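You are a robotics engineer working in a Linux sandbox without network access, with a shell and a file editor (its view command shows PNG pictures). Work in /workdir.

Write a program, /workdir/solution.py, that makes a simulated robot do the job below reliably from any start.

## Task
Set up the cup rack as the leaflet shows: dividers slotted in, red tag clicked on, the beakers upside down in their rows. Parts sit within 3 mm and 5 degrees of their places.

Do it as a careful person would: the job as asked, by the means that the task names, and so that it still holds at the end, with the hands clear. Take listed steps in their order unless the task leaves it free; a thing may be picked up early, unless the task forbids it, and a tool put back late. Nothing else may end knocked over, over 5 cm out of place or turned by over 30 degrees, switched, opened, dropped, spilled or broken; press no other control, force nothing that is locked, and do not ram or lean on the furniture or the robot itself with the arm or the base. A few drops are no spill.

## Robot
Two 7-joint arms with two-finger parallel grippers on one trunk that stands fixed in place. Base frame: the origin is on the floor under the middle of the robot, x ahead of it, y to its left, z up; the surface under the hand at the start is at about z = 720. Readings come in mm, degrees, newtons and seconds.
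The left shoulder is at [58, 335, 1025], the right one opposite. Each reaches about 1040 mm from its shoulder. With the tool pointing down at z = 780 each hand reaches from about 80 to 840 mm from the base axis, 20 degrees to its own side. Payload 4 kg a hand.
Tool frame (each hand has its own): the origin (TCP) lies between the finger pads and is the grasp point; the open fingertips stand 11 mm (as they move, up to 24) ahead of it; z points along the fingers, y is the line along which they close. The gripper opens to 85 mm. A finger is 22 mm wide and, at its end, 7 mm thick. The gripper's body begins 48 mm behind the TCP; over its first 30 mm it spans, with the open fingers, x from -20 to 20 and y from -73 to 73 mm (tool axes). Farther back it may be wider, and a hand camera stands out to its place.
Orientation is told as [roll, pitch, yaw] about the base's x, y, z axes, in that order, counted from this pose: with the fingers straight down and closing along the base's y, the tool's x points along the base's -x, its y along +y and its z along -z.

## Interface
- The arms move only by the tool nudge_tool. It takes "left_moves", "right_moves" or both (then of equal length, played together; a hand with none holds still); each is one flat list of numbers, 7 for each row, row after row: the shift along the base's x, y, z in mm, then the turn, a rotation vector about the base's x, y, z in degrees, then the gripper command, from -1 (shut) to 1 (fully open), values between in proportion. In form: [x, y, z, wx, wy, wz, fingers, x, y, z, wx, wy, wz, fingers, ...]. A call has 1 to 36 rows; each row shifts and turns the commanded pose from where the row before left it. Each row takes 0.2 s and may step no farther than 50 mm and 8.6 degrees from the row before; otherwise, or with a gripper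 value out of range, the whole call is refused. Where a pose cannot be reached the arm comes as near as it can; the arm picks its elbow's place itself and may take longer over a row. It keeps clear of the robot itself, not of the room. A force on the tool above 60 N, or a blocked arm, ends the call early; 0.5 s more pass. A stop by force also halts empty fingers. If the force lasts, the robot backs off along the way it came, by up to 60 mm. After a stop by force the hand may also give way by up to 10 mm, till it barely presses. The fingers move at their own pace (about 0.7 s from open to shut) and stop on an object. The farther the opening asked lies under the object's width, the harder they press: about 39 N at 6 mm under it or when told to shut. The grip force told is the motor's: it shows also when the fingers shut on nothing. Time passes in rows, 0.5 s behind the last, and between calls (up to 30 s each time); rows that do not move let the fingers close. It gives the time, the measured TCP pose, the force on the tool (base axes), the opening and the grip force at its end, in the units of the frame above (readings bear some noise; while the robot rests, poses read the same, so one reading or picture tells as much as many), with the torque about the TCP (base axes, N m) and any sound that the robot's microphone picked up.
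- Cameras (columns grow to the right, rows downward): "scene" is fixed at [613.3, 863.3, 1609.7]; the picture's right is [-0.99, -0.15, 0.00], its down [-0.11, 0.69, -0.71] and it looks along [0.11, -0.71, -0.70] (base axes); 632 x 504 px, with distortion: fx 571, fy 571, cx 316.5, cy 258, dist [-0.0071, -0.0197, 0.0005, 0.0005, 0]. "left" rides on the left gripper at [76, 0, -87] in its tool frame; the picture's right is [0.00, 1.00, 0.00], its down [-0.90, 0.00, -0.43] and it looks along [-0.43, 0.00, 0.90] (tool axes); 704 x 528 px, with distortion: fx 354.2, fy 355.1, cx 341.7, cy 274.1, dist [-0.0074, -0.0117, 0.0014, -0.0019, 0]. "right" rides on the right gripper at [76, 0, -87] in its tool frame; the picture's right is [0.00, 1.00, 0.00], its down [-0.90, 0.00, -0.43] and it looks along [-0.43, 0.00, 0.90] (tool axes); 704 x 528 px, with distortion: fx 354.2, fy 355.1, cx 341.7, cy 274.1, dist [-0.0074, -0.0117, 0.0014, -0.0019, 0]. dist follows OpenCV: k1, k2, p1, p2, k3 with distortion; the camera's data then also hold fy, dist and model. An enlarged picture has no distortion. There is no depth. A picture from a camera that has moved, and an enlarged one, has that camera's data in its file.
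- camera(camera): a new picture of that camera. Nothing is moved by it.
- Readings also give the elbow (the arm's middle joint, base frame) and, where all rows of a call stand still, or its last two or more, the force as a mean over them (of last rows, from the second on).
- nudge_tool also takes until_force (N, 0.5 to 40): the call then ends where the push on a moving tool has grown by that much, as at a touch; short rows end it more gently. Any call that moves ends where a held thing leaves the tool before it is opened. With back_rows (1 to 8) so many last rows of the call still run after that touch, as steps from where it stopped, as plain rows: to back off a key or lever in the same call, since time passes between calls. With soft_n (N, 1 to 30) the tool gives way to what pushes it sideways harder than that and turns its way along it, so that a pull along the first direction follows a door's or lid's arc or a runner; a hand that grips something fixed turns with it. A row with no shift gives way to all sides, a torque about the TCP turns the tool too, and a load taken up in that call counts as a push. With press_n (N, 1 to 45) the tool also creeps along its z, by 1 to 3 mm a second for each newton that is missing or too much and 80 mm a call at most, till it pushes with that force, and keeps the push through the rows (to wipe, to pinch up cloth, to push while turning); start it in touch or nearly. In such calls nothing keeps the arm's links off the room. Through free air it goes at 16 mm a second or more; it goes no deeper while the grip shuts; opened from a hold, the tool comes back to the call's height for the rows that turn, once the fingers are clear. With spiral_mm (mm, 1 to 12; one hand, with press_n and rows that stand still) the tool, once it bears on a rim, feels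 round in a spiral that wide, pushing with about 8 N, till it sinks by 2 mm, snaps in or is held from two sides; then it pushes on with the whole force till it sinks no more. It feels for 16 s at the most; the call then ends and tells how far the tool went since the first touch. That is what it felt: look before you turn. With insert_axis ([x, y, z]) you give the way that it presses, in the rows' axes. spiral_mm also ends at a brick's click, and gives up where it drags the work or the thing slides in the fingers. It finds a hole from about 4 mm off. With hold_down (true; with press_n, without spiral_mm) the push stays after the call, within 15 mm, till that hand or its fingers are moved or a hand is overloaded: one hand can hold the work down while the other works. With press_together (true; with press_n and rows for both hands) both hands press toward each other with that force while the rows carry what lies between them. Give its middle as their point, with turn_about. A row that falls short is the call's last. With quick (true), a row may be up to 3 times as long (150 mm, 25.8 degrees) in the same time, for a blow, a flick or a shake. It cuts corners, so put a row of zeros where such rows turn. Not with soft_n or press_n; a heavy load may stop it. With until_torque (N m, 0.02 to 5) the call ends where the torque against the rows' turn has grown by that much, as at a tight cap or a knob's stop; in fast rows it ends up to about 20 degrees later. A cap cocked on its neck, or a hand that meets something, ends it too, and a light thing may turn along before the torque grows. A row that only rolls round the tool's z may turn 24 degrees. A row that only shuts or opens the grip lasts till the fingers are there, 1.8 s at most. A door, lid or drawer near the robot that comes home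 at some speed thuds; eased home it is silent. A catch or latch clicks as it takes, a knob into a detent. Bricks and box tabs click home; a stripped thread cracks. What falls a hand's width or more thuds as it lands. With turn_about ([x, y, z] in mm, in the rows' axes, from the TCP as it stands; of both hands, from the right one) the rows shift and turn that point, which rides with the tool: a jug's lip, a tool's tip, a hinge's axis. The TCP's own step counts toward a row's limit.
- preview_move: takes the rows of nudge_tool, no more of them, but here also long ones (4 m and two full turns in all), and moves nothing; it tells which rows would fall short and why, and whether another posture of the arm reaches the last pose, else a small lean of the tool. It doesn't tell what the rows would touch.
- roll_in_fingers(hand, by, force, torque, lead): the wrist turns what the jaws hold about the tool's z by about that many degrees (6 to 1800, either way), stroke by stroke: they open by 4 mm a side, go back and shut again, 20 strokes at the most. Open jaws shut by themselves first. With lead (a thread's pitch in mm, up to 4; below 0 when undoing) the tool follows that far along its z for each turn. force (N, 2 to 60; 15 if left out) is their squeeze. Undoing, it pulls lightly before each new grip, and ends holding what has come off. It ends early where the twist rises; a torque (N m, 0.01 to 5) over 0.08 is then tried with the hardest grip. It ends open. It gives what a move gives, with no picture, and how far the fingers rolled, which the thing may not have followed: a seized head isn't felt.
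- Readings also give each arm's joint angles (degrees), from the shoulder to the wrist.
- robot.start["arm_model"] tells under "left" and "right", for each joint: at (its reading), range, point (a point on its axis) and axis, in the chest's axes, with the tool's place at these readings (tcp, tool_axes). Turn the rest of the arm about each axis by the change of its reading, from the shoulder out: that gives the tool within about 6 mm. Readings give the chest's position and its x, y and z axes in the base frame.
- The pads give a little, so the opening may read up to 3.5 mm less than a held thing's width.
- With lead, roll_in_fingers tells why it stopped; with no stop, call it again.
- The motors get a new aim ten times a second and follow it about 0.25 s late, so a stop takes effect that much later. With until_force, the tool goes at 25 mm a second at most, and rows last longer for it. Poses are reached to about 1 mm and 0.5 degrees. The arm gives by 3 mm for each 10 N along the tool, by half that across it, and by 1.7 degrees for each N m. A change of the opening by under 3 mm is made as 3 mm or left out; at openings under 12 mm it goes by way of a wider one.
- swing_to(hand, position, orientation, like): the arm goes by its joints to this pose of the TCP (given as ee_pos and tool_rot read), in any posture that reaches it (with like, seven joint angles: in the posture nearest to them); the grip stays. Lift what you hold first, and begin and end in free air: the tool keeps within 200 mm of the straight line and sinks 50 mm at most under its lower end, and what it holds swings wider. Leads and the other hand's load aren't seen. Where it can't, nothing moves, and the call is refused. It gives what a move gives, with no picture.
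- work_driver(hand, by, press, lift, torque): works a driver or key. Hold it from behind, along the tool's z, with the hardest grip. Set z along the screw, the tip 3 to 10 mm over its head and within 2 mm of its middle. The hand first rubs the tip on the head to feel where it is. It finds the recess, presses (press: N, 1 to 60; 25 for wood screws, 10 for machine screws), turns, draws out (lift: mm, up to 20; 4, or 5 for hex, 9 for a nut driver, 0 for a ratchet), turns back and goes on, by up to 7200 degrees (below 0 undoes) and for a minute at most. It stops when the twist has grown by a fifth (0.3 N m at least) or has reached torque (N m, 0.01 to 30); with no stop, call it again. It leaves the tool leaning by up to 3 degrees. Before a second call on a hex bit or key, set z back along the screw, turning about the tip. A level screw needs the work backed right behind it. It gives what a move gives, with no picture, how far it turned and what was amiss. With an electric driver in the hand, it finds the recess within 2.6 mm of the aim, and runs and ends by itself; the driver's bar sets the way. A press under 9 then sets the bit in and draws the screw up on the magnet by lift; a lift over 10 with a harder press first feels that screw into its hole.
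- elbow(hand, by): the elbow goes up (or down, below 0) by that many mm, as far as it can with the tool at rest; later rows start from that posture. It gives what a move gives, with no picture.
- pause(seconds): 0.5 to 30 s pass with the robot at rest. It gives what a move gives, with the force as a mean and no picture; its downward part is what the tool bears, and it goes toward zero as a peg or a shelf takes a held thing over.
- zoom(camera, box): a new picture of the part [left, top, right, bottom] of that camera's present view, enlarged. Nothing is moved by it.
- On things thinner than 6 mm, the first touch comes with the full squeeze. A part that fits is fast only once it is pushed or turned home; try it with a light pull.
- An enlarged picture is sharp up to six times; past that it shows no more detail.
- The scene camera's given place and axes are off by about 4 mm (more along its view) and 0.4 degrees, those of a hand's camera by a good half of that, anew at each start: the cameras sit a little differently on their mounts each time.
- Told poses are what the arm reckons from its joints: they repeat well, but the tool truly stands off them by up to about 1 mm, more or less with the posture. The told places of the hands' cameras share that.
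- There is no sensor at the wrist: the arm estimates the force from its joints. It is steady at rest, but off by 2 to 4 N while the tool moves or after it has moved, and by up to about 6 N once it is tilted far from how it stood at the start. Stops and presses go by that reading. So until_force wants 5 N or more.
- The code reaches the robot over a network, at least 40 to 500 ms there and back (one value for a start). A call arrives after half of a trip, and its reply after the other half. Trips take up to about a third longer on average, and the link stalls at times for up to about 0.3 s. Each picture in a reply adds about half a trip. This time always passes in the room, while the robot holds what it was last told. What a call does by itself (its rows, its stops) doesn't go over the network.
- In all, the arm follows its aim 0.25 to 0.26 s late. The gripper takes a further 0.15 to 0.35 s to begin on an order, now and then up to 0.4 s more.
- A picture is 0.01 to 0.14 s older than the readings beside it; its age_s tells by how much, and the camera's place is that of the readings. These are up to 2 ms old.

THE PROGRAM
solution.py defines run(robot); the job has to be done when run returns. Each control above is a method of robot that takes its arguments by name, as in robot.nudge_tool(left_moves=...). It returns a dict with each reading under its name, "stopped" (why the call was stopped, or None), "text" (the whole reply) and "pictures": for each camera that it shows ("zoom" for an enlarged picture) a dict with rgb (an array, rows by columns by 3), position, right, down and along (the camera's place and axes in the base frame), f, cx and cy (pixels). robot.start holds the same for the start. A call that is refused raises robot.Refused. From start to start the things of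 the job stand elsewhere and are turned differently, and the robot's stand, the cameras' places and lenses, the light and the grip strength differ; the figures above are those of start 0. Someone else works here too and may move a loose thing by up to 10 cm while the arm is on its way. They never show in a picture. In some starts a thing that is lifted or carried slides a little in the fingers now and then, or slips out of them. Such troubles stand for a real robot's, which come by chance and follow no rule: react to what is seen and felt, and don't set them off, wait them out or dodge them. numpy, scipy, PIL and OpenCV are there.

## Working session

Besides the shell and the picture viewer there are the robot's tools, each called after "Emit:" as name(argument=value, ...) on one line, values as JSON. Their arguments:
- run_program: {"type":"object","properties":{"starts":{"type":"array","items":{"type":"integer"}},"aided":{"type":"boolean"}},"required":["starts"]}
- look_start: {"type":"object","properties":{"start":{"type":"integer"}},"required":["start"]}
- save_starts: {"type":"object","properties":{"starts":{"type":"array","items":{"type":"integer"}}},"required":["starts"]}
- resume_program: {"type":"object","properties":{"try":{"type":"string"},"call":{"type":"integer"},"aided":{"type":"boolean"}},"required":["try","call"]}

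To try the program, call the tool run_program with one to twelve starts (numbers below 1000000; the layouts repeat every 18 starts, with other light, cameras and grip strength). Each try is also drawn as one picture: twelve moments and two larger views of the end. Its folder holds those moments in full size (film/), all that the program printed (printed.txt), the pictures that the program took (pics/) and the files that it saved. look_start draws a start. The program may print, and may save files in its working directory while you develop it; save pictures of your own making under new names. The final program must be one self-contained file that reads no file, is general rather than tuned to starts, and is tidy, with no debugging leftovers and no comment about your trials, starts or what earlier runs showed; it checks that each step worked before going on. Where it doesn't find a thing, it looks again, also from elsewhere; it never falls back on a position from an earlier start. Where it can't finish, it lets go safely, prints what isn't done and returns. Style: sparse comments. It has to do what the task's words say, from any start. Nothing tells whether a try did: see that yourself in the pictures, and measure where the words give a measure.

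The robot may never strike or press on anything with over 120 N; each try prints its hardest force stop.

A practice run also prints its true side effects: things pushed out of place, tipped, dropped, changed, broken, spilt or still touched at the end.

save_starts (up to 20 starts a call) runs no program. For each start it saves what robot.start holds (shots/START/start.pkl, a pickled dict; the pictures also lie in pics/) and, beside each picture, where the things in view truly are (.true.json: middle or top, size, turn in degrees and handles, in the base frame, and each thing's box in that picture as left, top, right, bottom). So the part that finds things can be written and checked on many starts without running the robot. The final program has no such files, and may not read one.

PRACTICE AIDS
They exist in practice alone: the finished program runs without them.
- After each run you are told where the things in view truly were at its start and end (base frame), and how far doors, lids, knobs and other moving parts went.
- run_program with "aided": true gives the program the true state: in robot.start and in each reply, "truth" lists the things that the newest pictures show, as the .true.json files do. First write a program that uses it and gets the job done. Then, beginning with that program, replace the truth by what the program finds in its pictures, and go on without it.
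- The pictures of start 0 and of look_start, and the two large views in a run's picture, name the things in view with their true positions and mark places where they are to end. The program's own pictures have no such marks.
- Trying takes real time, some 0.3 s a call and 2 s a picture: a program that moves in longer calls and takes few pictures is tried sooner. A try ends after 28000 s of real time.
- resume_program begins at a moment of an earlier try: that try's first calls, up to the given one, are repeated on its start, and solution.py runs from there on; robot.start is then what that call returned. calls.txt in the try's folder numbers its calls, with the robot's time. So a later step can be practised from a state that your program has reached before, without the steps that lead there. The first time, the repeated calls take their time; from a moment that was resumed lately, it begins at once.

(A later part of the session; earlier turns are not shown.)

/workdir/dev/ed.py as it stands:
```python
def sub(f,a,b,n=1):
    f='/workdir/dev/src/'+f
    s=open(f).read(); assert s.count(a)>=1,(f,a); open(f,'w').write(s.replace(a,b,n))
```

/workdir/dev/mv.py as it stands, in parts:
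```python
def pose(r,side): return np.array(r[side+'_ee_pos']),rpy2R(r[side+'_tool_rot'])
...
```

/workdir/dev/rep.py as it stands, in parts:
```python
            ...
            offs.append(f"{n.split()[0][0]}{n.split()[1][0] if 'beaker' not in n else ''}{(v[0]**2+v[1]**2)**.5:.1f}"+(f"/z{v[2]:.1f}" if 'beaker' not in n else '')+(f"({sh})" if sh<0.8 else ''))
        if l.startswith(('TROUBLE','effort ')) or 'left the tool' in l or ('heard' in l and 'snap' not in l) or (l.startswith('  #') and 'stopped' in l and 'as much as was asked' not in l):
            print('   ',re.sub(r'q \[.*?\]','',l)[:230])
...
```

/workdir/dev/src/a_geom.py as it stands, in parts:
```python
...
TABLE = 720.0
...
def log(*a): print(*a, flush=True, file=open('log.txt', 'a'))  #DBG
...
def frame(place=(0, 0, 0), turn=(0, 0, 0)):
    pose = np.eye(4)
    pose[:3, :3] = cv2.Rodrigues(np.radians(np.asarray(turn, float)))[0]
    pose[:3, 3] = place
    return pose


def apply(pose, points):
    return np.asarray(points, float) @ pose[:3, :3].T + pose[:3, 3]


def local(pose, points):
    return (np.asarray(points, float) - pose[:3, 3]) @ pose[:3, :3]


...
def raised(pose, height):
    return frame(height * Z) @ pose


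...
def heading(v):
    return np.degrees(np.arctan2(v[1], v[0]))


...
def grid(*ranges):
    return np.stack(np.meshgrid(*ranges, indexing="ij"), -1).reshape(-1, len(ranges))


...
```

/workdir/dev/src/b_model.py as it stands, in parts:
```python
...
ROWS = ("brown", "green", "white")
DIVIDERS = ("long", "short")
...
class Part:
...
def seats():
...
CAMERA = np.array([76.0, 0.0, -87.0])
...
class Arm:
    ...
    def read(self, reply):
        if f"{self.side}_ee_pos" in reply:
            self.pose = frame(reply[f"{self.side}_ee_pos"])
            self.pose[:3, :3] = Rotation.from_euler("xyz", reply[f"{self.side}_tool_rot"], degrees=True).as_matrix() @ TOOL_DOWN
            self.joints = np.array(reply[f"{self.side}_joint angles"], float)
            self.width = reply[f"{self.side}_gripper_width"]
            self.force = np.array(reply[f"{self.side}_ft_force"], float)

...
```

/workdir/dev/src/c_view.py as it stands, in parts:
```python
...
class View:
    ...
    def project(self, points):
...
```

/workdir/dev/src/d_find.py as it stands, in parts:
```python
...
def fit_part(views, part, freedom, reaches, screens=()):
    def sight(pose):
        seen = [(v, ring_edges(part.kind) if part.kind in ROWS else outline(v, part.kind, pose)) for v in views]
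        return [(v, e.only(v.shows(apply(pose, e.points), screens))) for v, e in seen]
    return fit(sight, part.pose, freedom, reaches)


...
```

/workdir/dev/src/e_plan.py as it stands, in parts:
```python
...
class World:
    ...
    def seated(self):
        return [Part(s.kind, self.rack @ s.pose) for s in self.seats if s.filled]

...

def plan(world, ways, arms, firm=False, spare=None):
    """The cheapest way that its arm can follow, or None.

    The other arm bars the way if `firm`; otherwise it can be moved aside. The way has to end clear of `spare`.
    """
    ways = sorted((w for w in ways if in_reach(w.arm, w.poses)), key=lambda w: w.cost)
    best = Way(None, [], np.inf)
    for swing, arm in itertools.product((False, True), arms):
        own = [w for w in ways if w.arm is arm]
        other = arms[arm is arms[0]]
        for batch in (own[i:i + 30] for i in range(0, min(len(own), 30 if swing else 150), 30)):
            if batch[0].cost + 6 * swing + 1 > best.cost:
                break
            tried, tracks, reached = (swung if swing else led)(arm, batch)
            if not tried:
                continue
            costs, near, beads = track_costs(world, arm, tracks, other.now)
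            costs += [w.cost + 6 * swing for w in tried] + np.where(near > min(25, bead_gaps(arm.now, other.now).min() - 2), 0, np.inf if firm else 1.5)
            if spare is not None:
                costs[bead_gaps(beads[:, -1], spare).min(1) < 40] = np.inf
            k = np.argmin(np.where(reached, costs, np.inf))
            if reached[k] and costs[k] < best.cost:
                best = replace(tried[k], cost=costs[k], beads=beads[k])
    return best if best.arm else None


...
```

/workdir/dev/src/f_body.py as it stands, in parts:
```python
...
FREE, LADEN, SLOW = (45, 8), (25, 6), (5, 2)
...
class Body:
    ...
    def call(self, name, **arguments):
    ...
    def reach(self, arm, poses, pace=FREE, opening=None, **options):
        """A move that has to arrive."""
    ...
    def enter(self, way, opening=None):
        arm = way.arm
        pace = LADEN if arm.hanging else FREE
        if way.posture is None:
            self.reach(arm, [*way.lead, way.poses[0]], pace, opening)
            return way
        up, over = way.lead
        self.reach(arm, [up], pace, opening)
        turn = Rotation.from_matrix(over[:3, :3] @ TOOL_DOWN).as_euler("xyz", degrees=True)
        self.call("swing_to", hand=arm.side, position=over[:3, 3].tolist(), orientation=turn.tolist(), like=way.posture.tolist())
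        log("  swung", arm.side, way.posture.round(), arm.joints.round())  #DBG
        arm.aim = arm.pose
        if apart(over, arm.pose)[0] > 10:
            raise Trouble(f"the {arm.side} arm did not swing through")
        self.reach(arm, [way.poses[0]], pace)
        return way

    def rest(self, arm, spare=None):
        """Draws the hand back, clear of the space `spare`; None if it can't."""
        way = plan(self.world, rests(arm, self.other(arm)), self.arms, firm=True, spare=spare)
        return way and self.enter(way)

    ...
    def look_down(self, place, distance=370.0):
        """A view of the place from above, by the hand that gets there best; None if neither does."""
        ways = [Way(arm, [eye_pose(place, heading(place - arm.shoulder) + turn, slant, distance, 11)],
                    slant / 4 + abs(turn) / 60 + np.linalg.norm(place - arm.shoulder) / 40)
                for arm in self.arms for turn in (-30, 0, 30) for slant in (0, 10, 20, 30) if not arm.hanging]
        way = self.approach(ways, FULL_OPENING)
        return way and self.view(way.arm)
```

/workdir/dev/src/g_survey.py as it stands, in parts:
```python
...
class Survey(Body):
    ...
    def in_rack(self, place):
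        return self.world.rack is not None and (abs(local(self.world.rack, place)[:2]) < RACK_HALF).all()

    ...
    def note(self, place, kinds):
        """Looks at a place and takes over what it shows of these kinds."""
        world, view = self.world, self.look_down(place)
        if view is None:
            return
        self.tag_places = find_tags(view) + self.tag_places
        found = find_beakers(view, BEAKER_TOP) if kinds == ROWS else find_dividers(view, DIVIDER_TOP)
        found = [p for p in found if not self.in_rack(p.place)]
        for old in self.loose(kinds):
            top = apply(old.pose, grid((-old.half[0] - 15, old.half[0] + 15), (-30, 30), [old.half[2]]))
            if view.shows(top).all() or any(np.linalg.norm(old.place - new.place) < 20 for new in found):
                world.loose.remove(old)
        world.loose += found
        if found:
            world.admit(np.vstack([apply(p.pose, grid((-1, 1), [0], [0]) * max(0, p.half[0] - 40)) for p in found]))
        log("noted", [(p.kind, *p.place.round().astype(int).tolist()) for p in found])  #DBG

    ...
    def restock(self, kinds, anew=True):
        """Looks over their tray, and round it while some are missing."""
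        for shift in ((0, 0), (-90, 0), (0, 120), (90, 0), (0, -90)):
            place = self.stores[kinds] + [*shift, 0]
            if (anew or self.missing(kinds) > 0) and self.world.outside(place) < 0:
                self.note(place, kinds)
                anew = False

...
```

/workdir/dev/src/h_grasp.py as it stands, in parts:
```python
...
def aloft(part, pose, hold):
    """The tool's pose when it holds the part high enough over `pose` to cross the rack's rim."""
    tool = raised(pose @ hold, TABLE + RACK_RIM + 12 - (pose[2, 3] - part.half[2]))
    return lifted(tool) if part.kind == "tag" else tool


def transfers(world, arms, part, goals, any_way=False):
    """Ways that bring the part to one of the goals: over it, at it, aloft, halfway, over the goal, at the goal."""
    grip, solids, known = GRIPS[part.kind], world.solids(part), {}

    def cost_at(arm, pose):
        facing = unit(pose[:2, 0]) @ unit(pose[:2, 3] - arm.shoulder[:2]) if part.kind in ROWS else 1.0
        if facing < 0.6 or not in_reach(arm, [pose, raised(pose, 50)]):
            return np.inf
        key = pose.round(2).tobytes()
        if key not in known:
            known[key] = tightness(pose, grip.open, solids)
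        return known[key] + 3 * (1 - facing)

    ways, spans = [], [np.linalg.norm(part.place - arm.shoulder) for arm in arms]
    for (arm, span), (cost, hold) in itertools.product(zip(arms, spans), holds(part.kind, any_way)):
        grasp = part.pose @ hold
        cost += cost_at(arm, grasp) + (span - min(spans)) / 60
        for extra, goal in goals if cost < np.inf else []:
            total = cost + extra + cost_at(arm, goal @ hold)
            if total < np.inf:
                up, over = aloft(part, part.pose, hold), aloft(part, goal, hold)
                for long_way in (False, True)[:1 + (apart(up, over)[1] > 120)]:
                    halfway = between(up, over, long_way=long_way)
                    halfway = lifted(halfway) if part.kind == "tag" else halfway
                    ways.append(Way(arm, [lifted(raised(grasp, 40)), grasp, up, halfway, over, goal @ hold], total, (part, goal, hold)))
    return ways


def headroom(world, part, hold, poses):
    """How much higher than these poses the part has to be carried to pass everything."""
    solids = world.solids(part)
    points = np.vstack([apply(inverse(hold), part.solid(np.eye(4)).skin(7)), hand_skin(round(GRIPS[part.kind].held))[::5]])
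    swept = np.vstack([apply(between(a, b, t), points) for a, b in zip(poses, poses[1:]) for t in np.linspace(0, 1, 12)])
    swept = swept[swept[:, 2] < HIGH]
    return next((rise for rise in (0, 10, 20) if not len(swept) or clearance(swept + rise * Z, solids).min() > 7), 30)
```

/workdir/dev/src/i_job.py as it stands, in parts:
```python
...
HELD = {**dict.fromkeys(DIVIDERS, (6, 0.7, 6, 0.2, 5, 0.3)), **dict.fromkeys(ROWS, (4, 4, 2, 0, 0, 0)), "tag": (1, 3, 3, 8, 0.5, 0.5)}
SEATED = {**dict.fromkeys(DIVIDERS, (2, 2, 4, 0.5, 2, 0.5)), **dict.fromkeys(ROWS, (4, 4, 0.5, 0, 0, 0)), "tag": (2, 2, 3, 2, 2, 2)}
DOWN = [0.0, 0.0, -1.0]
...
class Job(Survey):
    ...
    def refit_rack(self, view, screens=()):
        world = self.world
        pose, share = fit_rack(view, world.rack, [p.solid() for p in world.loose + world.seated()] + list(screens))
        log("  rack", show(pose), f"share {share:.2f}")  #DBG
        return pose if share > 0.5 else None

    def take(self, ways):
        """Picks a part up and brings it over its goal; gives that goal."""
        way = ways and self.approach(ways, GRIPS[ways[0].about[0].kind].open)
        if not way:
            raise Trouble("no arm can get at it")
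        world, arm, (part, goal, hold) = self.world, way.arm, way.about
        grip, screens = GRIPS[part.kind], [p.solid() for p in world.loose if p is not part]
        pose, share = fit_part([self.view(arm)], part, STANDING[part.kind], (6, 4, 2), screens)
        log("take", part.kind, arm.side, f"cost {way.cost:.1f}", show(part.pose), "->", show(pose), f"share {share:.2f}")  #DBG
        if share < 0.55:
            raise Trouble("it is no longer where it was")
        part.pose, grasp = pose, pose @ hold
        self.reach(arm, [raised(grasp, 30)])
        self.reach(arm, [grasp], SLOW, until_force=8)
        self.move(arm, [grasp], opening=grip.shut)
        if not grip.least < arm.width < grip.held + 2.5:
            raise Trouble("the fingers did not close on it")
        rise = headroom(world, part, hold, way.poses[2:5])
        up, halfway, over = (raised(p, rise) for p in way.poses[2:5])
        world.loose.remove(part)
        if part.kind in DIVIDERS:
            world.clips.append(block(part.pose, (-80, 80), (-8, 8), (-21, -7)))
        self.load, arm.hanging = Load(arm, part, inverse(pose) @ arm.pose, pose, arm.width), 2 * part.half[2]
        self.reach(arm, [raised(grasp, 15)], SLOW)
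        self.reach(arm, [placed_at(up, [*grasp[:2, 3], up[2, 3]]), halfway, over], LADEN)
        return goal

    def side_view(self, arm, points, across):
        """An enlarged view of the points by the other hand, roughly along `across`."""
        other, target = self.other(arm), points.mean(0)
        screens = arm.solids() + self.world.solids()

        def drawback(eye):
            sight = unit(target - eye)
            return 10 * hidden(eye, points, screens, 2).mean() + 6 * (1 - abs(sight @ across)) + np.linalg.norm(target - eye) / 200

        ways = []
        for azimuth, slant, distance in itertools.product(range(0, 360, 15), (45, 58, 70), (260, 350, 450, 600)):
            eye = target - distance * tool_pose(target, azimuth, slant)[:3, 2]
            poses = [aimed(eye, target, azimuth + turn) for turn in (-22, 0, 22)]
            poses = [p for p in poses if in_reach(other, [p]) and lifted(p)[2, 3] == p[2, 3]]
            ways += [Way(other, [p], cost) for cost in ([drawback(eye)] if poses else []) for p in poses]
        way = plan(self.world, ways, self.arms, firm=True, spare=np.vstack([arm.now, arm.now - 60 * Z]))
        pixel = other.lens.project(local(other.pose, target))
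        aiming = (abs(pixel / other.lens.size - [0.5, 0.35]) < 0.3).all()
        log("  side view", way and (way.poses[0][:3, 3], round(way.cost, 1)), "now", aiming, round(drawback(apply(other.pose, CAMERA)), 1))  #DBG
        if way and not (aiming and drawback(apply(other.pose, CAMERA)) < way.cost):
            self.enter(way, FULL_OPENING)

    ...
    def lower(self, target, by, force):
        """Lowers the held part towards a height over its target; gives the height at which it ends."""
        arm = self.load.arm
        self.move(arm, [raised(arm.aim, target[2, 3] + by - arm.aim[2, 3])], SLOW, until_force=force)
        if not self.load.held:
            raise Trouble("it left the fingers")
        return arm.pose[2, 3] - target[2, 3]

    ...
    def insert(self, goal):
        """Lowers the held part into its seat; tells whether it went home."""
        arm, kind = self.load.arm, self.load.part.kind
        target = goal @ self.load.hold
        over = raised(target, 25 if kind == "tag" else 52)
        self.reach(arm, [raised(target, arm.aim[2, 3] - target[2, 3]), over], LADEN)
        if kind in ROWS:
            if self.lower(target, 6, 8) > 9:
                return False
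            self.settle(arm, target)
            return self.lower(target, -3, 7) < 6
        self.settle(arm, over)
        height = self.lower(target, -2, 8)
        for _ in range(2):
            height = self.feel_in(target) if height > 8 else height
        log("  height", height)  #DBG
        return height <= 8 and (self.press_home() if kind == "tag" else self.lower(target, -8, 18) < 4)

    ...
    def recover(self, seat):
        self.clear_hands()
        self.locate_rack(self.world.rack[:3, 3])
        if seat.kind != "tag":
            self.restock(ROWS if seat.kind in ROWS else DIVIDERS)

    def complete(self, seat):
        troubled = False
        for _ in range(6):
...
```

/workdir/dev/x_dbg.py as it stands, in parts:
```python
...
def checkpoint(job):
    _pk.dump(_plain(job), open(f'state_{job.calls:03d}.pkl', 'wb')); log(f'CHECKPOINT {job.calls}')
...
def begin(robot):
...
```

View /workdir/dev/a.png

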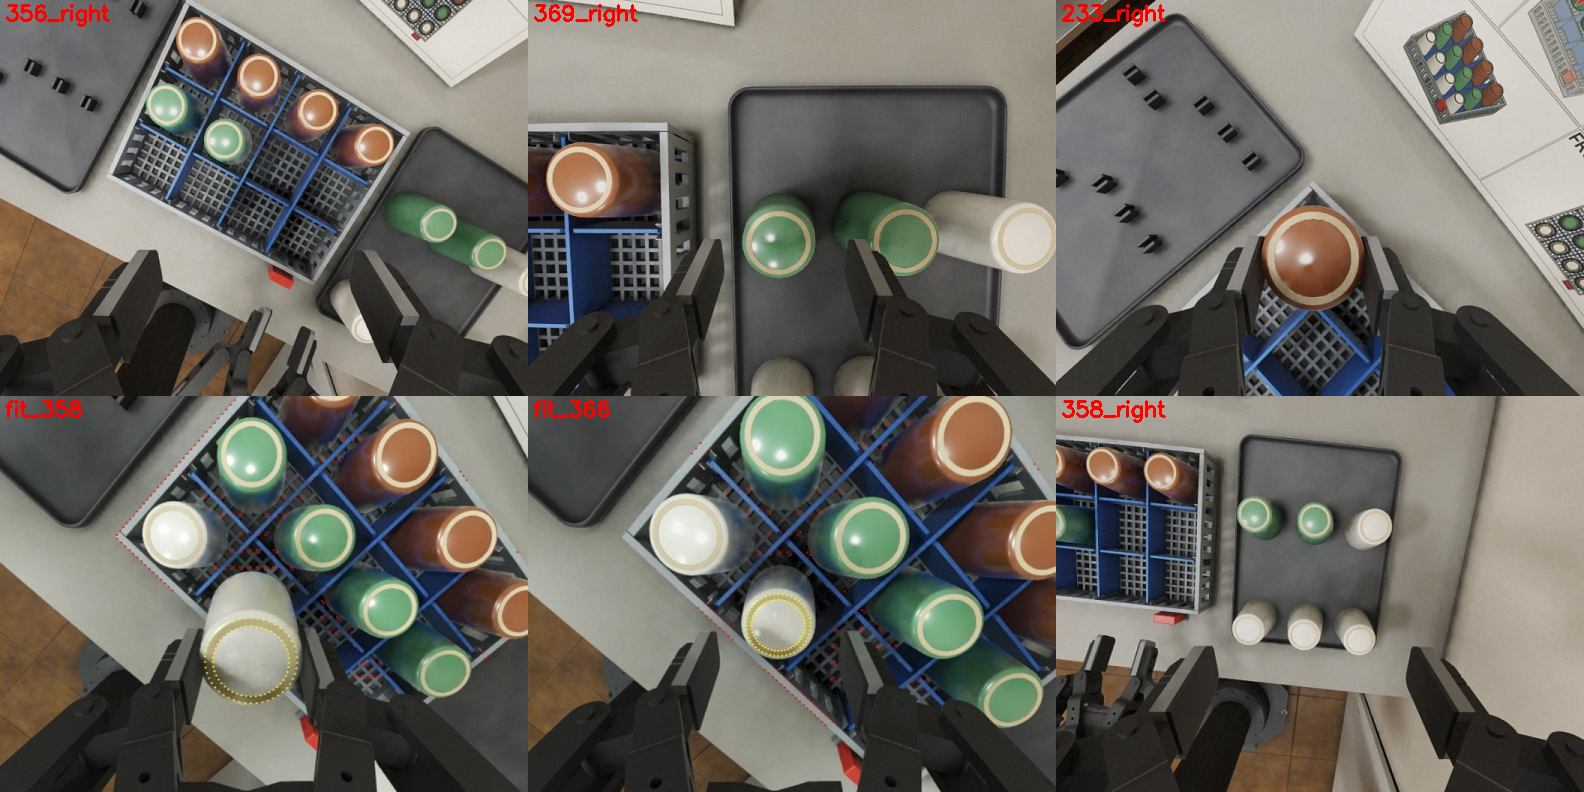

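```bash
cd /workdir; python3 - <<'EOF'
exec(open('dev/ed.py').read())
sub('g_survey.py','''        found = [p for p in found if not self.in_rack(p.place)]
''','''        found = [p for p in found if all(np.linalg.norm(p.place - s.place) > 12 for s in world.seated() if s.kind == p.kind)]
''')
sub('h_grasp.py','''def transfers(world''','''def almost_there(part, goal):
    return np.linalg.norm(part.place - goal[:3, 3]) < 8 and part.pose[:3, 2] @ goal[:3, 2] > 0.99


def transfers(world''')
sub('h_grasp.py','''                up, over = aloft(part, part.pose, hold), aloft(part, goal, hold)
''','''                up, over = aloft(part, part.pose, hold), aloft(part, goal, hold)
                if almost_there(part, goal):
                    up, over = raised(grasp, 7), raised(goal @ hold, 7)
''')
sub('i_job.py','''        rise = headroom(world, part, hold, way.poses[2:5])
''','''        rise = 0 if almost_there(part, goal) else headroom(world, part, hold, way.poses[2:5])
''')
sub('i_job.py','''        self.reach(arm, [raised(grasp, 15)], SLOW)
''','''        self.reach(arm, [raised(grasp, min(15, up[2, 3] - grasp[2, 3]))], SLOW)
''')
sub('i_job.py','''        self.load, arm.hanging = Load''','''        log("  gripped at", self.clock)  #DBG
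        self.load, arm.hanging = Load''')
sub('i_job.py','''        over = raised(target, 25 if kind == "tag" else 52)
        self.reach(arm, [raised(target, arm.aim[2, 3] - target[2, 3]), over], LADEN)
''','''        height = arm.aim[2, 3] - target[2, 3]
        over = raised(target, min(height, 25 if kind == "tag" else 52))
        self.reach(arm, [raised(target, height), over], LADEN)
''')
sub('i_job.py','''            if self.lower(target, 6, 8) > 9:''','''            if height > 10 and self.lower(target, 6, 8) > 9:''')
sub('i_job.py','(2, 2, 4, 0.5, 2, 0.5)','(0.2, 0.5, 4, 0.5, 2, 0.2)')
sub('i_job.py','''        if seat.kind != "tag":
            self.restock(ROWS if seat.kind in ROWS else DIVIDERS)
''','''        if seat.kind != "tag":
            kinds = ROWS if seat.kind in ROWS else DIVIDERS
            self.note(self.world.rack[:3, 3] + 60 * Z, kinds)
            self.restock(kinds)
''')
sub('i_job.py','''spare=np.vstack([arm.now, arm.now - 60 * Z]))''','''spare=np.vstack([arm.now, arm.now - 60 * Z]), swings=False)''')
sub('e_plan.py','firm=False, spare=None):','firm=False, spare=None, swings=True):')
sub('e_plan.py','itertools.product((False, True), arms):','itertools.product((False, True)[:1 + swings], arms):')
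sub('f_body.py','''        self.call("swing_to"''','''        reply = self.call("swing_to"''')
sub('f_body.py','''way.posture.round(), arm.joints.round())''','''way.posture.round(), arm.joints.round(), [l for l in reply["text"].splitlines() if not l.startswith(("left_", "right_", "chest"))])''')
EOF
cat > dev/x_all.py <<'EOF'

def audit(job):
    """true errors, in aided runs"""
    w = job.world
    view = job.look_down(w.rack[:3, 3] + 60 * Z)
    arm = min(job.arms, key=lambda a: np.linalg.norm(apply(a.pose, CAMERA) - view.eye))
    rack = job.refit_rack(view)
    truth = {}
    for x in (-70, 70):
        pts = apply(w.rack, grid((x - 50, x + 50), (-90, 90), [80]))
        px = view.project(pts)
        r = job.call("zoom", camera=arm.side, box=[int(v) for v in np.r_[np.maximum(px.min(0), 0), np.minimum(px.max(0), view.size - 1)]])
        t = r.get("truth") or []
        for k in (t.get("things", []) if isinstance(t, dict) else t): truth[tuple(k["centre"])] = k
    div = [np.array(c) for c, k in truth.items() if "divider" in k["name"]]
    if len(div) == 5:
        true = frame((*np.mean(div, 0)[:2], TABLE), heading(w.rack[:3, 0]) * Z)
        out = []
        for s in w.seats[6:]:
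            p, share = fit_part([view], Part(s.kind, rack @ s.pose), SEATED[s.kind], (6, 4, 2))
            mine = local(rack @ s.pose, p[:3, 3])[:2]
            c = min((local(true @ s.pose, c) for c, k in truth.items() if "beaker" in k["name"]), key=np.linalg.norm)
            out.append(f"{np.linalg.norm(c):.1f}")
            log("audit", s.name, "true", c, "mine", mine)
        log("TRUE", " ".join(out))

def run(robot):
    import traceback, sys
    try:
        job = begin(robot)
        for seat in job.world.seats:
            if not seat.filled:
                checkpoint(job)
                job.complete(seat)
        audit(job)
        for arm in job.arms:
            job.rest(arm)
    except Exception:
        traceback.print_exc(file=sys.stdout)
EOF
python3 - <<'EOF'
s=open('/workdir/dev/rep.py').read()
s=s.replace("""        if l.startswith(('TROUBLE','effort ')) or""","""        if l.startswith('  gripped'): g=float(l.split()[-1])
        if 'left the tool' in l: print('    slip after',round(float(l.split()[1])-g,1),'s')
        if 'it sank and bears' in l: offs.append('SPIRAL'); continue
        if l.startswith(('TROUBLE','TRUE')) and 'left the tool' not in l or l.startswith('  #') and""").replace("""'left the tool' in l or ('heard'""","""'left the tool' in l or ('heard'""").replace("[:230]","[:200]")
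open('/workdir/dev/rep.py','w').write(s)
EOF
python3 dev/build.py dev/x_all.py; python3 dev/rep.py 018_start5
```

```text
1663 lines
== 018_start5   #410 621.0 m
Traceback (most recent call last):
  File "/workdir/dev/rep.py", line 12, in <module>
    if 'left the tool' in l: print('    slip after',round(float(l.split()[1])-g,1),'s')
                                                                              ^
NameError: name 'g' is not defined
```

Emit:
run_program(starts=[2,4,6,7,10,11,13,15], aided=true)

```text
start 2: the program ran to its end; ended at 556 s after 359 calls; force stops 0; side effects: none; picture: runs/019_start2/film.png
truly, at the start (base frame, mm): cup rack middle [717.0, -16.0, 747.0], turned -90.0 degrees; long divider middle [715.0, 361.0, 747.0], turned -175.0 degrees; long divider middle [718.0, 323.0, 747.0], turned -175.0 degrees; short divider middle [757.0, 286.0, 747.0], turned -175.0 degrees; short divider middle [761.0, 247.0, 747.0], turned -175.0 degrees; short divider middle [764.0, 207.0, 747.0], turned -175.0 degrees; espresso beaker middle [617.0, -306.0, 763.0], turned 0.0 degrees; espresso beaker middle [617.0, -232.0, 763.0], turned 0.0 degrees; espresso beaker middle [763.0, -380.0, 763.0], turned 0.0 degrees; espresso beaker middle [617.0, -380.0, 763.0], turned 0.0 degrees; espresso beaker middle [836.0, -306.0, 763.0], turned 0.0 degrees; espresso beaker middle [836.0, -232.0, 763.0], turned 0.0 degrees; espresso beaker middle [763.0, -306.0, 763.0], turned 0.0 degrees; espresso beaker middle [763.0, -232.0, 763.0], turned 0.0 degrees; espresso beaker middle [690.0, -306.0, 763.0], turned 0.0 degrees; espresso beaker middle [690.0, -232.0, 763.0], turned 0.0 degrees
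truly, at the end (base frame, mm): cup rack middle [717.0, -16.0, 747.0], turned -90.0 degrees; long divider middle [759.0, -16.0, 749.0], turned 90.0 degrees; long divider middle [690.0, -16.0, 749.0], turned 90.0 degrees; short divider middle [725.0, 53.0, 749.0], turned 180.0 degrees; short divider middle [725.0, -16.0, 749.0], turned -180.0 degrees; short divider middle [724.0, -84.0, 749.0], turned 180.0 degrees; espresso beaker middle [656.0, -49.0, 765.0], turned 29.0 degrees; espresso beaker middle [656.0, 20.0, 765.0], turned 30.0 degrees; espresso beaker middle [656.0, 89.0, 765.0], turned 45.0 degrees; espresso beaker middle [656.0, -120.0, 765.0], turned 45.0 degrees; espresso beaker middle [725.0, -119.0, 765.0], turned 15.0 degrees; espresso beaker middle [726.0, 88.0, 765.0], turned 29.0 degrees; espresso beaker middle [724.0, -49.0, 765.0], turned 30.0 degrees; espresso beaker middle [726.0, 19.0, 765.0], turned 30.0 degrees; espresso beaker middle [793.0, -50.0, 765.0], turned 30.0 degrees; espresso beaker middle [795.0, 18.0, 765.0], turned 30.0 degrees

start 4: the program ran to its end; ended at 302 s after 194 calls; force stops 0; side effects: none; picture: runs/019_start4/film.png
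truly, at the start (base frame, mm): 
truly, at the end (base frame, mm): 
right short divider: the left hand did not arrive (stopped in row 3 (left hand): the held thing left the tool; the commanded pose is now the measured one)
middle short divider: the left hand did not arrive (stopped in row 4 (left hand): the held thing left the tool; the commanded pose is now the measured one)
red tag: the left hand did not arrive (stopped in row 18 (left hand): the held thing left the tool; the commanded pose is now the measured one)
red tag: it is no longer where it was
red tag: it is no longer where it was
red tag: it is no longer where it was
red tag: it is no longer where it was
red tag: it is no longer where it was
Traceback (most recent call last):
  File "solution.py", line 1658, in run
    job.complete(seat)
    ~~~~~~~~~~~~^^^^^^
  File "solution.py", line 1586, in complete
    raise Trouble(f"the {seat.name} could not be put in")
<run_path>.Trouble: the red tag could not be put in

start 6: the program ran to its end; ended at 588 s after 370 calls; force stops 0; side effects: none; picture: runs/019_start6/film.png
truly, at the start (base frame, mm): 
truly, at the end (base frame, mm): cup rack middle [707.0, -7.0, 747.0], turned -87.0 degrees; long divider middle [750.0, -5.0, 749.0], turned 93.0 degrees; long divider middle [681.0, -8.0, 749.0], turned 93.0 degrees; short divider middle [712.0, 62.0, 749.0], turned -177.0 degrees; short divider middle [716.0, -7.0, 749.0], turned -177.0 degrees; short divider middle [719.0, -75.0, 749.0], turned -177.0 degrees; espresso beaker middle [649.0, -44.0, 765.0], turned 33.0 degrees; espresso beaker middle [644.0, 25.0, 765.0], turned 32.0 degrees; espresso beaker middle [640.0, 93.0, 765.0], turned 48.0 degrees; espresso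 beaker middle [653.0, -114.0, 765.0], turned 47.0 degrees; espresso beaker middle [721.0, -109.0, 765.0], turned 17.0 degrees; espresso beaker middle [709.0, 97.0, 765.0], turned 32.0 degrees; espresso beaker middle [716.0, -40.0, 765.0], turned 32.0 degrees; espresso beaker middle [715.0, 28.0, 765.0], turned 32.0 degrees; espresso beaker middle [782.0, 32.0, 765.0], turned 33.0 degrees; espresso beaker middle [787.0, -35.0, 765.0], turned 32.0 degrees
white beaker 2: the right hand did not arrive (stopped in row 4 (right hand): the held thing left the tool; the commanded pose is now the measured one)

start 7: the program ran to its end; ended at 784 s after 440 calls; force stops 0; side effects: none; picture: runs/019_start7/film.png
truly, at the start (base frame, mm): 
truly, at the end (base frame, mm): cup rack middle [578.0, -438.0, 747.0], turned -136.0 degrees; long divider middle [560.0, -419.0, 749.0], turned 44.0 degrees; long divider middle [608.0, -469.0, 749.0], turned 44.0 degrees; short divider middle [634.0, -396.0, 749.0], turned 134.0 degrees; short divider middle [584.0, -444.0, 749.0], turned 134.0 degrees; short divider middle [534.0, -491.0, 749.0], turned 134.0 degrees; espresso beaker middle [462.0, -465.0, 765.0], turned 1.0 degrees; espresso beaker middle [511.0, -419.0, 765.0], turned -13.0 degrees; espresso beaker middle [610.0, -322.0, 765.0], turned 30.0 degrees; espresso beaker middle [561.0, -369.0, 765.0], turned 45.0 degrees; espresso beaker middle [609.0, -420.0, 765.0], turned 0.0 degrees; espresso beaker middle [659.0, -373.0, 765.0], turned 1.0 degrees; espresso beaker middle [509.0, -515.0, 765.0], turned -14.0 degrees; espresso beaker middle [558.0, -467.0, 765.0], turned 0.0 degrees; espresso beaker middle [558.0, -565.0, 765.0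], turned -14.0 degrees; espresso beaker middle [706.0, -422.0, 765.0], turned -45.0 degrees
red tag: the right hand did not arrive (stopped in row 15 (right hand): the arm was blocked (upper arm on something outside); the commanded pose is now the measured one)
red tag: the right hand did not arrive (stopped in row 12 (right hand): the arm was blocked (upper arm on something outside); the commanded pose is now the measured one)
red tag: the right hand did not arrive (stopped in row 13 (right hand): the arm was blocked (upper arm on something outside); the commanded pose is now the measured one)
red tag: the right hand did not arrive (stopped in row 12 (right hand): the arm was blocked; the commanded pose is now the measured one)
red tag: the right hand did not arrive (stopped in row 12 (right hand): the arm was blocked; the commanded pose is now the measured one)

start 10: the program ran to its end; ended at 720 s after 407 calls; force stops 0; side effects: none; picture: runs/019_start10/film.png
truly, at the start (base frame, mm): cup rack middle [717.0, -116.0, 747.0], turned -90.0 degrees; long divider middle [731.0, 269.0, 747.0], turned 179.0 degrees; long divider middle [731.0, 231.0, 747.0], turned 179.0 degrees; short divider middle [766.0, 190.0, 747.0], turned 179.0 degrees; short divider middle [766.0, 150.0, 747.0], turned 179.0 degrees; short divider middle [765.0, 110.0, 747.0], turned 179.0 degrees; espresso beaker middle [617.0, -406.0, 763.0], turned 0.0 degrees; espresso beaker middle [617.0, -332.0, 763.0], turned 0.0 degrees; espresso beaker middle [763.0, -480.0, 763.0], turned 0.0 degrees; espresso beaker middle [617.0, -480.0, 763.0], turned 0.0 degrees; espresso beaker middle [836.0, -406.0, 763.0], turned 0.0 degrees; espresso beaker middle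 [836.0, -332.0, 763.0], turned 0.0 degrees; espresso beaker middle [763.0, -406.0, 763.0], turned 0.0 degrees; espresso beaker middle [763.0, -332.0, 763.0], turned 0.0 degrees; espresso beaker middle [690.0, -406.0, 763.0], turned 0.0 degrees; espresso beaker middle [690.0, -332.0, 763.0], turned 0.0 degrees
truly, at the end (base frame, mm): cup rack middle [738.0, -91.0, 747.0], turned -94.0 degrees; long divider middle [782.0, -94.0, 749.0], turned 86.0 degrees; long divider middle [713.0, -90.0, 749.0], turned 86.0 degrees; short divider middle [752.0, -23.0, 749.0], turned 176.0 degrees; short divider middle [747.0, -92.0, 749.0], turned 176.0 degrees; short divider middle [743.0, -161.0, 749.0], turned 176.0 degrees; espresso beaker middle [680.0, -53.0, 765.0], turned 56.0 degrees; espresso beaker middle [685.0, 17.0, 765.0], turned 26.0 degrees; espresso beaker middle [671.0, -190.0, 765.0], turned 40.0 degrees; espresso beaker middle [676.0, -122.0, 765.0], turned 71.0 degrees; espresso beaker middle [741.0, -195.0, 765.0], turned 27.0 degrees; espresso beaker middle [745.0, -125.0, 765.0], turned 42.0 degrees; espresso beaker middle [750.0, -57.0, 765.0], turned 56.0 degrees; espresso beaker middle [754.0, 13.0, 765.0], turned 41.0 degrees; espresso beaker middle [819.0, -62.0, 765.0], turned 56.0 degrees; espresso beaker middle [823.0, 8.0, 765.0], turned 26.0 degrees
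front long divider: the rack is no longer where it was
front long divider: the rack is no longer where it was

start 11: the program ran to its end; ended at 453 s after 337 calls; force stops 0; side effects: none; picture: runs/019_start11/film.png
truly, at the start (base frame, mm): cup rack middle [717.0, -116.0, 747.0], turned -90.0 degrees; long divider middle [727.0, 256.0, 747.0], turned 180.0 degrees; long divider middle [727.0, 218.0, 747.0], turned 180.0 degrees; short divider middle [763.0, 178.0, 747.0], turned 180.0 degrees; short divider middle [763.0, 138.0, 747.0], turned 180.0 degrees; short divider middle [763.0, 98.0, 747.0], turned 180.0 degrees; espresso beaker middle [617.0, -406.0, 763.0], turned 0.0 degrees; espresso beaker middle [617.0, -332.0, 763.0], turned 0.0 degrees; espresso beaker middle [763.0, -480.0, 763.0], turned 0.0 degrees; espresso beaker middle [617.0, -480.0, 763.0], turned 0.0 degrees; espresso beaker middle [836.0, -406.0, 763.0], turned 0.0 degrees; espresso beaker middle [836.0, -332.0, 763.0], turned 0.0 degrees; espresso beaker middle [763.0, -406.0, 763.0], turned 0.0 degrees; espresso beaker middle [763.0, -332.0, 763.0], turned 0.0 degrees; espresso beaker middle [690.0, -406.0, 763.0], turned 0.0 degrees; espresso beaker middle [690.0, -332.0, 763.0], turned 0.0 degrees
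truly, at the end (base frame, mm): cup rack middle [717.0, -116.0, 747.0], turned -90.0 degrees; long divider middle [691.0, -116.0, 749.0], turned 90.0 degrees; long divider middle [760.0, -116.0, 749.0], turned 90.0 degrees; short divider middle [726.0, -47.0, 749.0], turned 180.0 degrees; short divider middle [725.0, -185.0, 749.0], turned 180.0 degrees; short divider middle [726.0, -116.0, 749.0], turned -180.0 degrees; espresso beaker middle [656.0, -150.0, 765.0], turned 45.0 degrees; espresso beaker middle [657.0, -81.0, 765.0], turned 30.0 degrees; espresso beaker middle [657.0, -13.0, 765.0], turned 45.0 degrees; espresso beaker middle [657.0, -220.0, 765.0], turned 45.0 degrees; espresso beaker middle [726.0, -221.0, 765.0], turned 15.0 degrees; espresso beaker middle [725.0, -152.0, 765.0], turned 30.0 degrees; espresso beaker middle [726.0, -83.0, 765.0], turned 31.0 degrees; espresso beaker middle [726.0, -13.0, 765.0], turned 30.0 degrees; espresso beaker middle [796.0, -13.0, 765.0], turned 30.0 degrees; espresso beaker middle [795.0, -83.0, 765.0], turned 30.0 degrees

start 13: the program ran to its end; ended at 242 s after 144 calls; force stops 0; side effects: none; picture: runs/019_start13/film.png
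truly, at the start (base frame, mm): 
truly, at the end (base frame, mm): 
red tag: no arm can get at it
red tag: no arm can get at it
red tag: no arm can get at it
red tag: no arm can get at it
red tag: no arm can get at it
red tag: no arm can get at it
Traceback (most recent call last):
  File "solution.py", line 1658, in run
    job.complete(seat)
    ~~~~~~~~~~~~^^^^^^
  File "solution.py", line 1586, in complete
    raise Trouble(f"the {seat.name} could not be put in")
<run_path>.Trouble: the red tag could not be put in

start 15: the program ran to its end; ended at 310 s after 166 calls; force stops 0; side effects: rack tag is still touched; picture: runs/019_start15/film.png
truly, at the start (base frame, mm): 
truly, at the end (base frame, mm): 
red tag: the right hand did not arrive (stopped in row 14 (right hand): the arm was blocked (upper arm on something outside); the commanded pose is now the measured one)
red tag: the right hand did not arrive (stopped in row 11 (right hand): the arm was blocked (upper arm on something outside); the commanded pose is now the measured one)
red tag: swing_to was refused: it found no way there; nothing moved
red tag: swing_to was refused: it found no way there; nothing moved
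red tag: swing_to was refused: it found no way there; nothing moved
red tag: swing_to was refused: it found no way there; nothing moved
Traceback (most recent call last):
  File "solution.py", line 1658, in run
    job.complete(seat)
    ~~~~~~~~~~~~^^^^^^
  File "solution.py", line 1586, in complete
    raise Trouble(f"the {seat.name} could not be put in")
<run_path>.Trouble: the red tag could not be put in
```

```bash
cd /workdir; python3 dev/rep.py 019
```

```text
== 019_start10   #407 720.4 m
      held [-0.02, 0.01, 1.97] ypr [0.07, -3.29, -0.0] share 1.00
    TROUBLE front long divider: the rack is no longer where it was
    TROUBLE front long divider: the rack is no longer where it was
    TRUE 1.3 0.5 69.2 68.6 1.7 0.7 1.4 0.5 1.2 0.8 0.3 1.0
    bl0.5/z-0.0 SPIRAL SPIRAL fl0.1/z0.1 rs0.4/z0.3(0.77) ms1.1/z0.8 ls0.7/z0.6(0.74) rt0.2/z1.2 b0.5 b0.9 b1.4 b1.3 g1.0 g0.9 g0.8 g0.6 w1.2 w0.7 w0.5 w0.7
== 019_start11   #337 453.1 m
    TRUE 1.0 1.2 67.8 68.2 0.5 1.5 1.6 1.7 0.8 0.3 0.5 1.2
    bl0.7/z0.0(0.73) fl0.7/z0.0(0.7) rs0.4/z-0.0 ms0.1/z-0.1 ls0.6/z0.6(0.73) SPIRAL rt0.5/z1.6 b0.8 b1.7 b1.0 b1.7 g0.3 g1.3 g1.6 g1.5 w1.1 w0.5 w0.6 w0.9
== 019_start13   #143 241.6 m
    TROUBLE red tag: no arm can get at it
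    TROUBLE red tag: no arm can get at it
    TROUBLE red tag: no arm can get at it
    TROUBLE red tag: no arm can get at it
    TROUBLE red tag: no arm can get at it
    TROUBLE red tag: no arm can get at it
    bl0.9/z-0.1(0.7) fl0.8/z0.3(0.74) rs0.1/z2.1 SPIRAL ms0.6/z1.4 ls0.3/z2.0
    ['  File "solution.py", line 1586, in complete', '    raise Trouble(f"the {seat.name} could not be put in")', '<run_path>.Trouble: the red tag could not be put in']
== 019_start15   #162 309.9 m
      held [3.54, 0.64, -3.13] ypr [-0.24, -0.85, 0.21] share 0.99
      #139 256.6 move right 19 rows to [ 467.3 -602.2  899.2] off [-64.1 -44.6  35.7] 52.59 w 85.3 F [ 1.1  1.7 -0.6]   stopped in row 14 (right hand): the arm was blocked (upper arm on something outside)
    TROUBLE red tag: the right hand did not arrive (stopped in row 14 (right hand): the arm was blocked (upper arm on something outside); the commanded pose is now the measured one)
      #158 305.6 move right 11 rows to [ 419.4 -609.4  898.4] off [12.7 15.6 15.1] 7.25 w 85.3 F [ 2.4  1.3 -0.4]   stopped in row 11 (right hand): the arm was blocked (upper arm on something outside); th
    TROUBLE red tag: the right hand did not arrive (stopped in row 11 (right hand): the arm was blocked (upper arm on something outside); the commanded pose is now the measured one)
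    TROUBLE red tag: swing_to was refused: it found no way there; nothing moved
    TROUBLE red tag: swing_to was refused: it found no way there; nothing moved
    TROUBLE red tag: swing_to was refused: it found no way there; nothing moved
    TROUBLE red tag: swing_to was refused: it found no way there; nothing moved
    bl0.3/z0.6(0.74) fl0.5/z0.2(0.68) rs2.8/z-3.6 ms0.3/z0.8 SPIRAL ls0.2/z-0.4
    ['  File "solution.py", line 1586, in complete', '    raise Trouble(f"the {seat.name} could not be put in")', '<run_path>.Trouble: the red tag could not be put in']
== 019_start2   #359 555.5 m
    TRUE 68.5 1.1 0.9 67.7 0.6 1.2 1.3 1.3 0.9 0.7 1.0 1.8
    bl0.6/z8.7(0.65) fl0.2/z0.3(0.75) rs0.5/z2.9 ms0.7/z1.1 ls1.0/z-0.3 rt0.2/z1.1 b0.8 b0.5 b0.7 b0.7 g0.3 g1.0 g1.3 g0.6 w0.8 w0.7 w0.4 w0.7
== 019_start4   #193 301.8 m
    slip after 1.5 s
      #54 88.6 move left 3 rows to [755.7 249.9 792.8] off [0.4 0.6 2. ] 0.15 w 0.0 F [ 0.7 -0.6 -0.1]   stopped in row 3 (left hand): the held thing left the tool; the commanded pose is now the measured Traceback (most recent call last):
  File "/workdir/dev/rep.py", line 12, in <module>
    if 'left the tool' in l: print('    slip after',round(float(l.split()[1])-g,1),'s')
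                                                          ~~~~~^^^^^^^^^^^^^^
ValueError: could not convert string to float: 'right'
```

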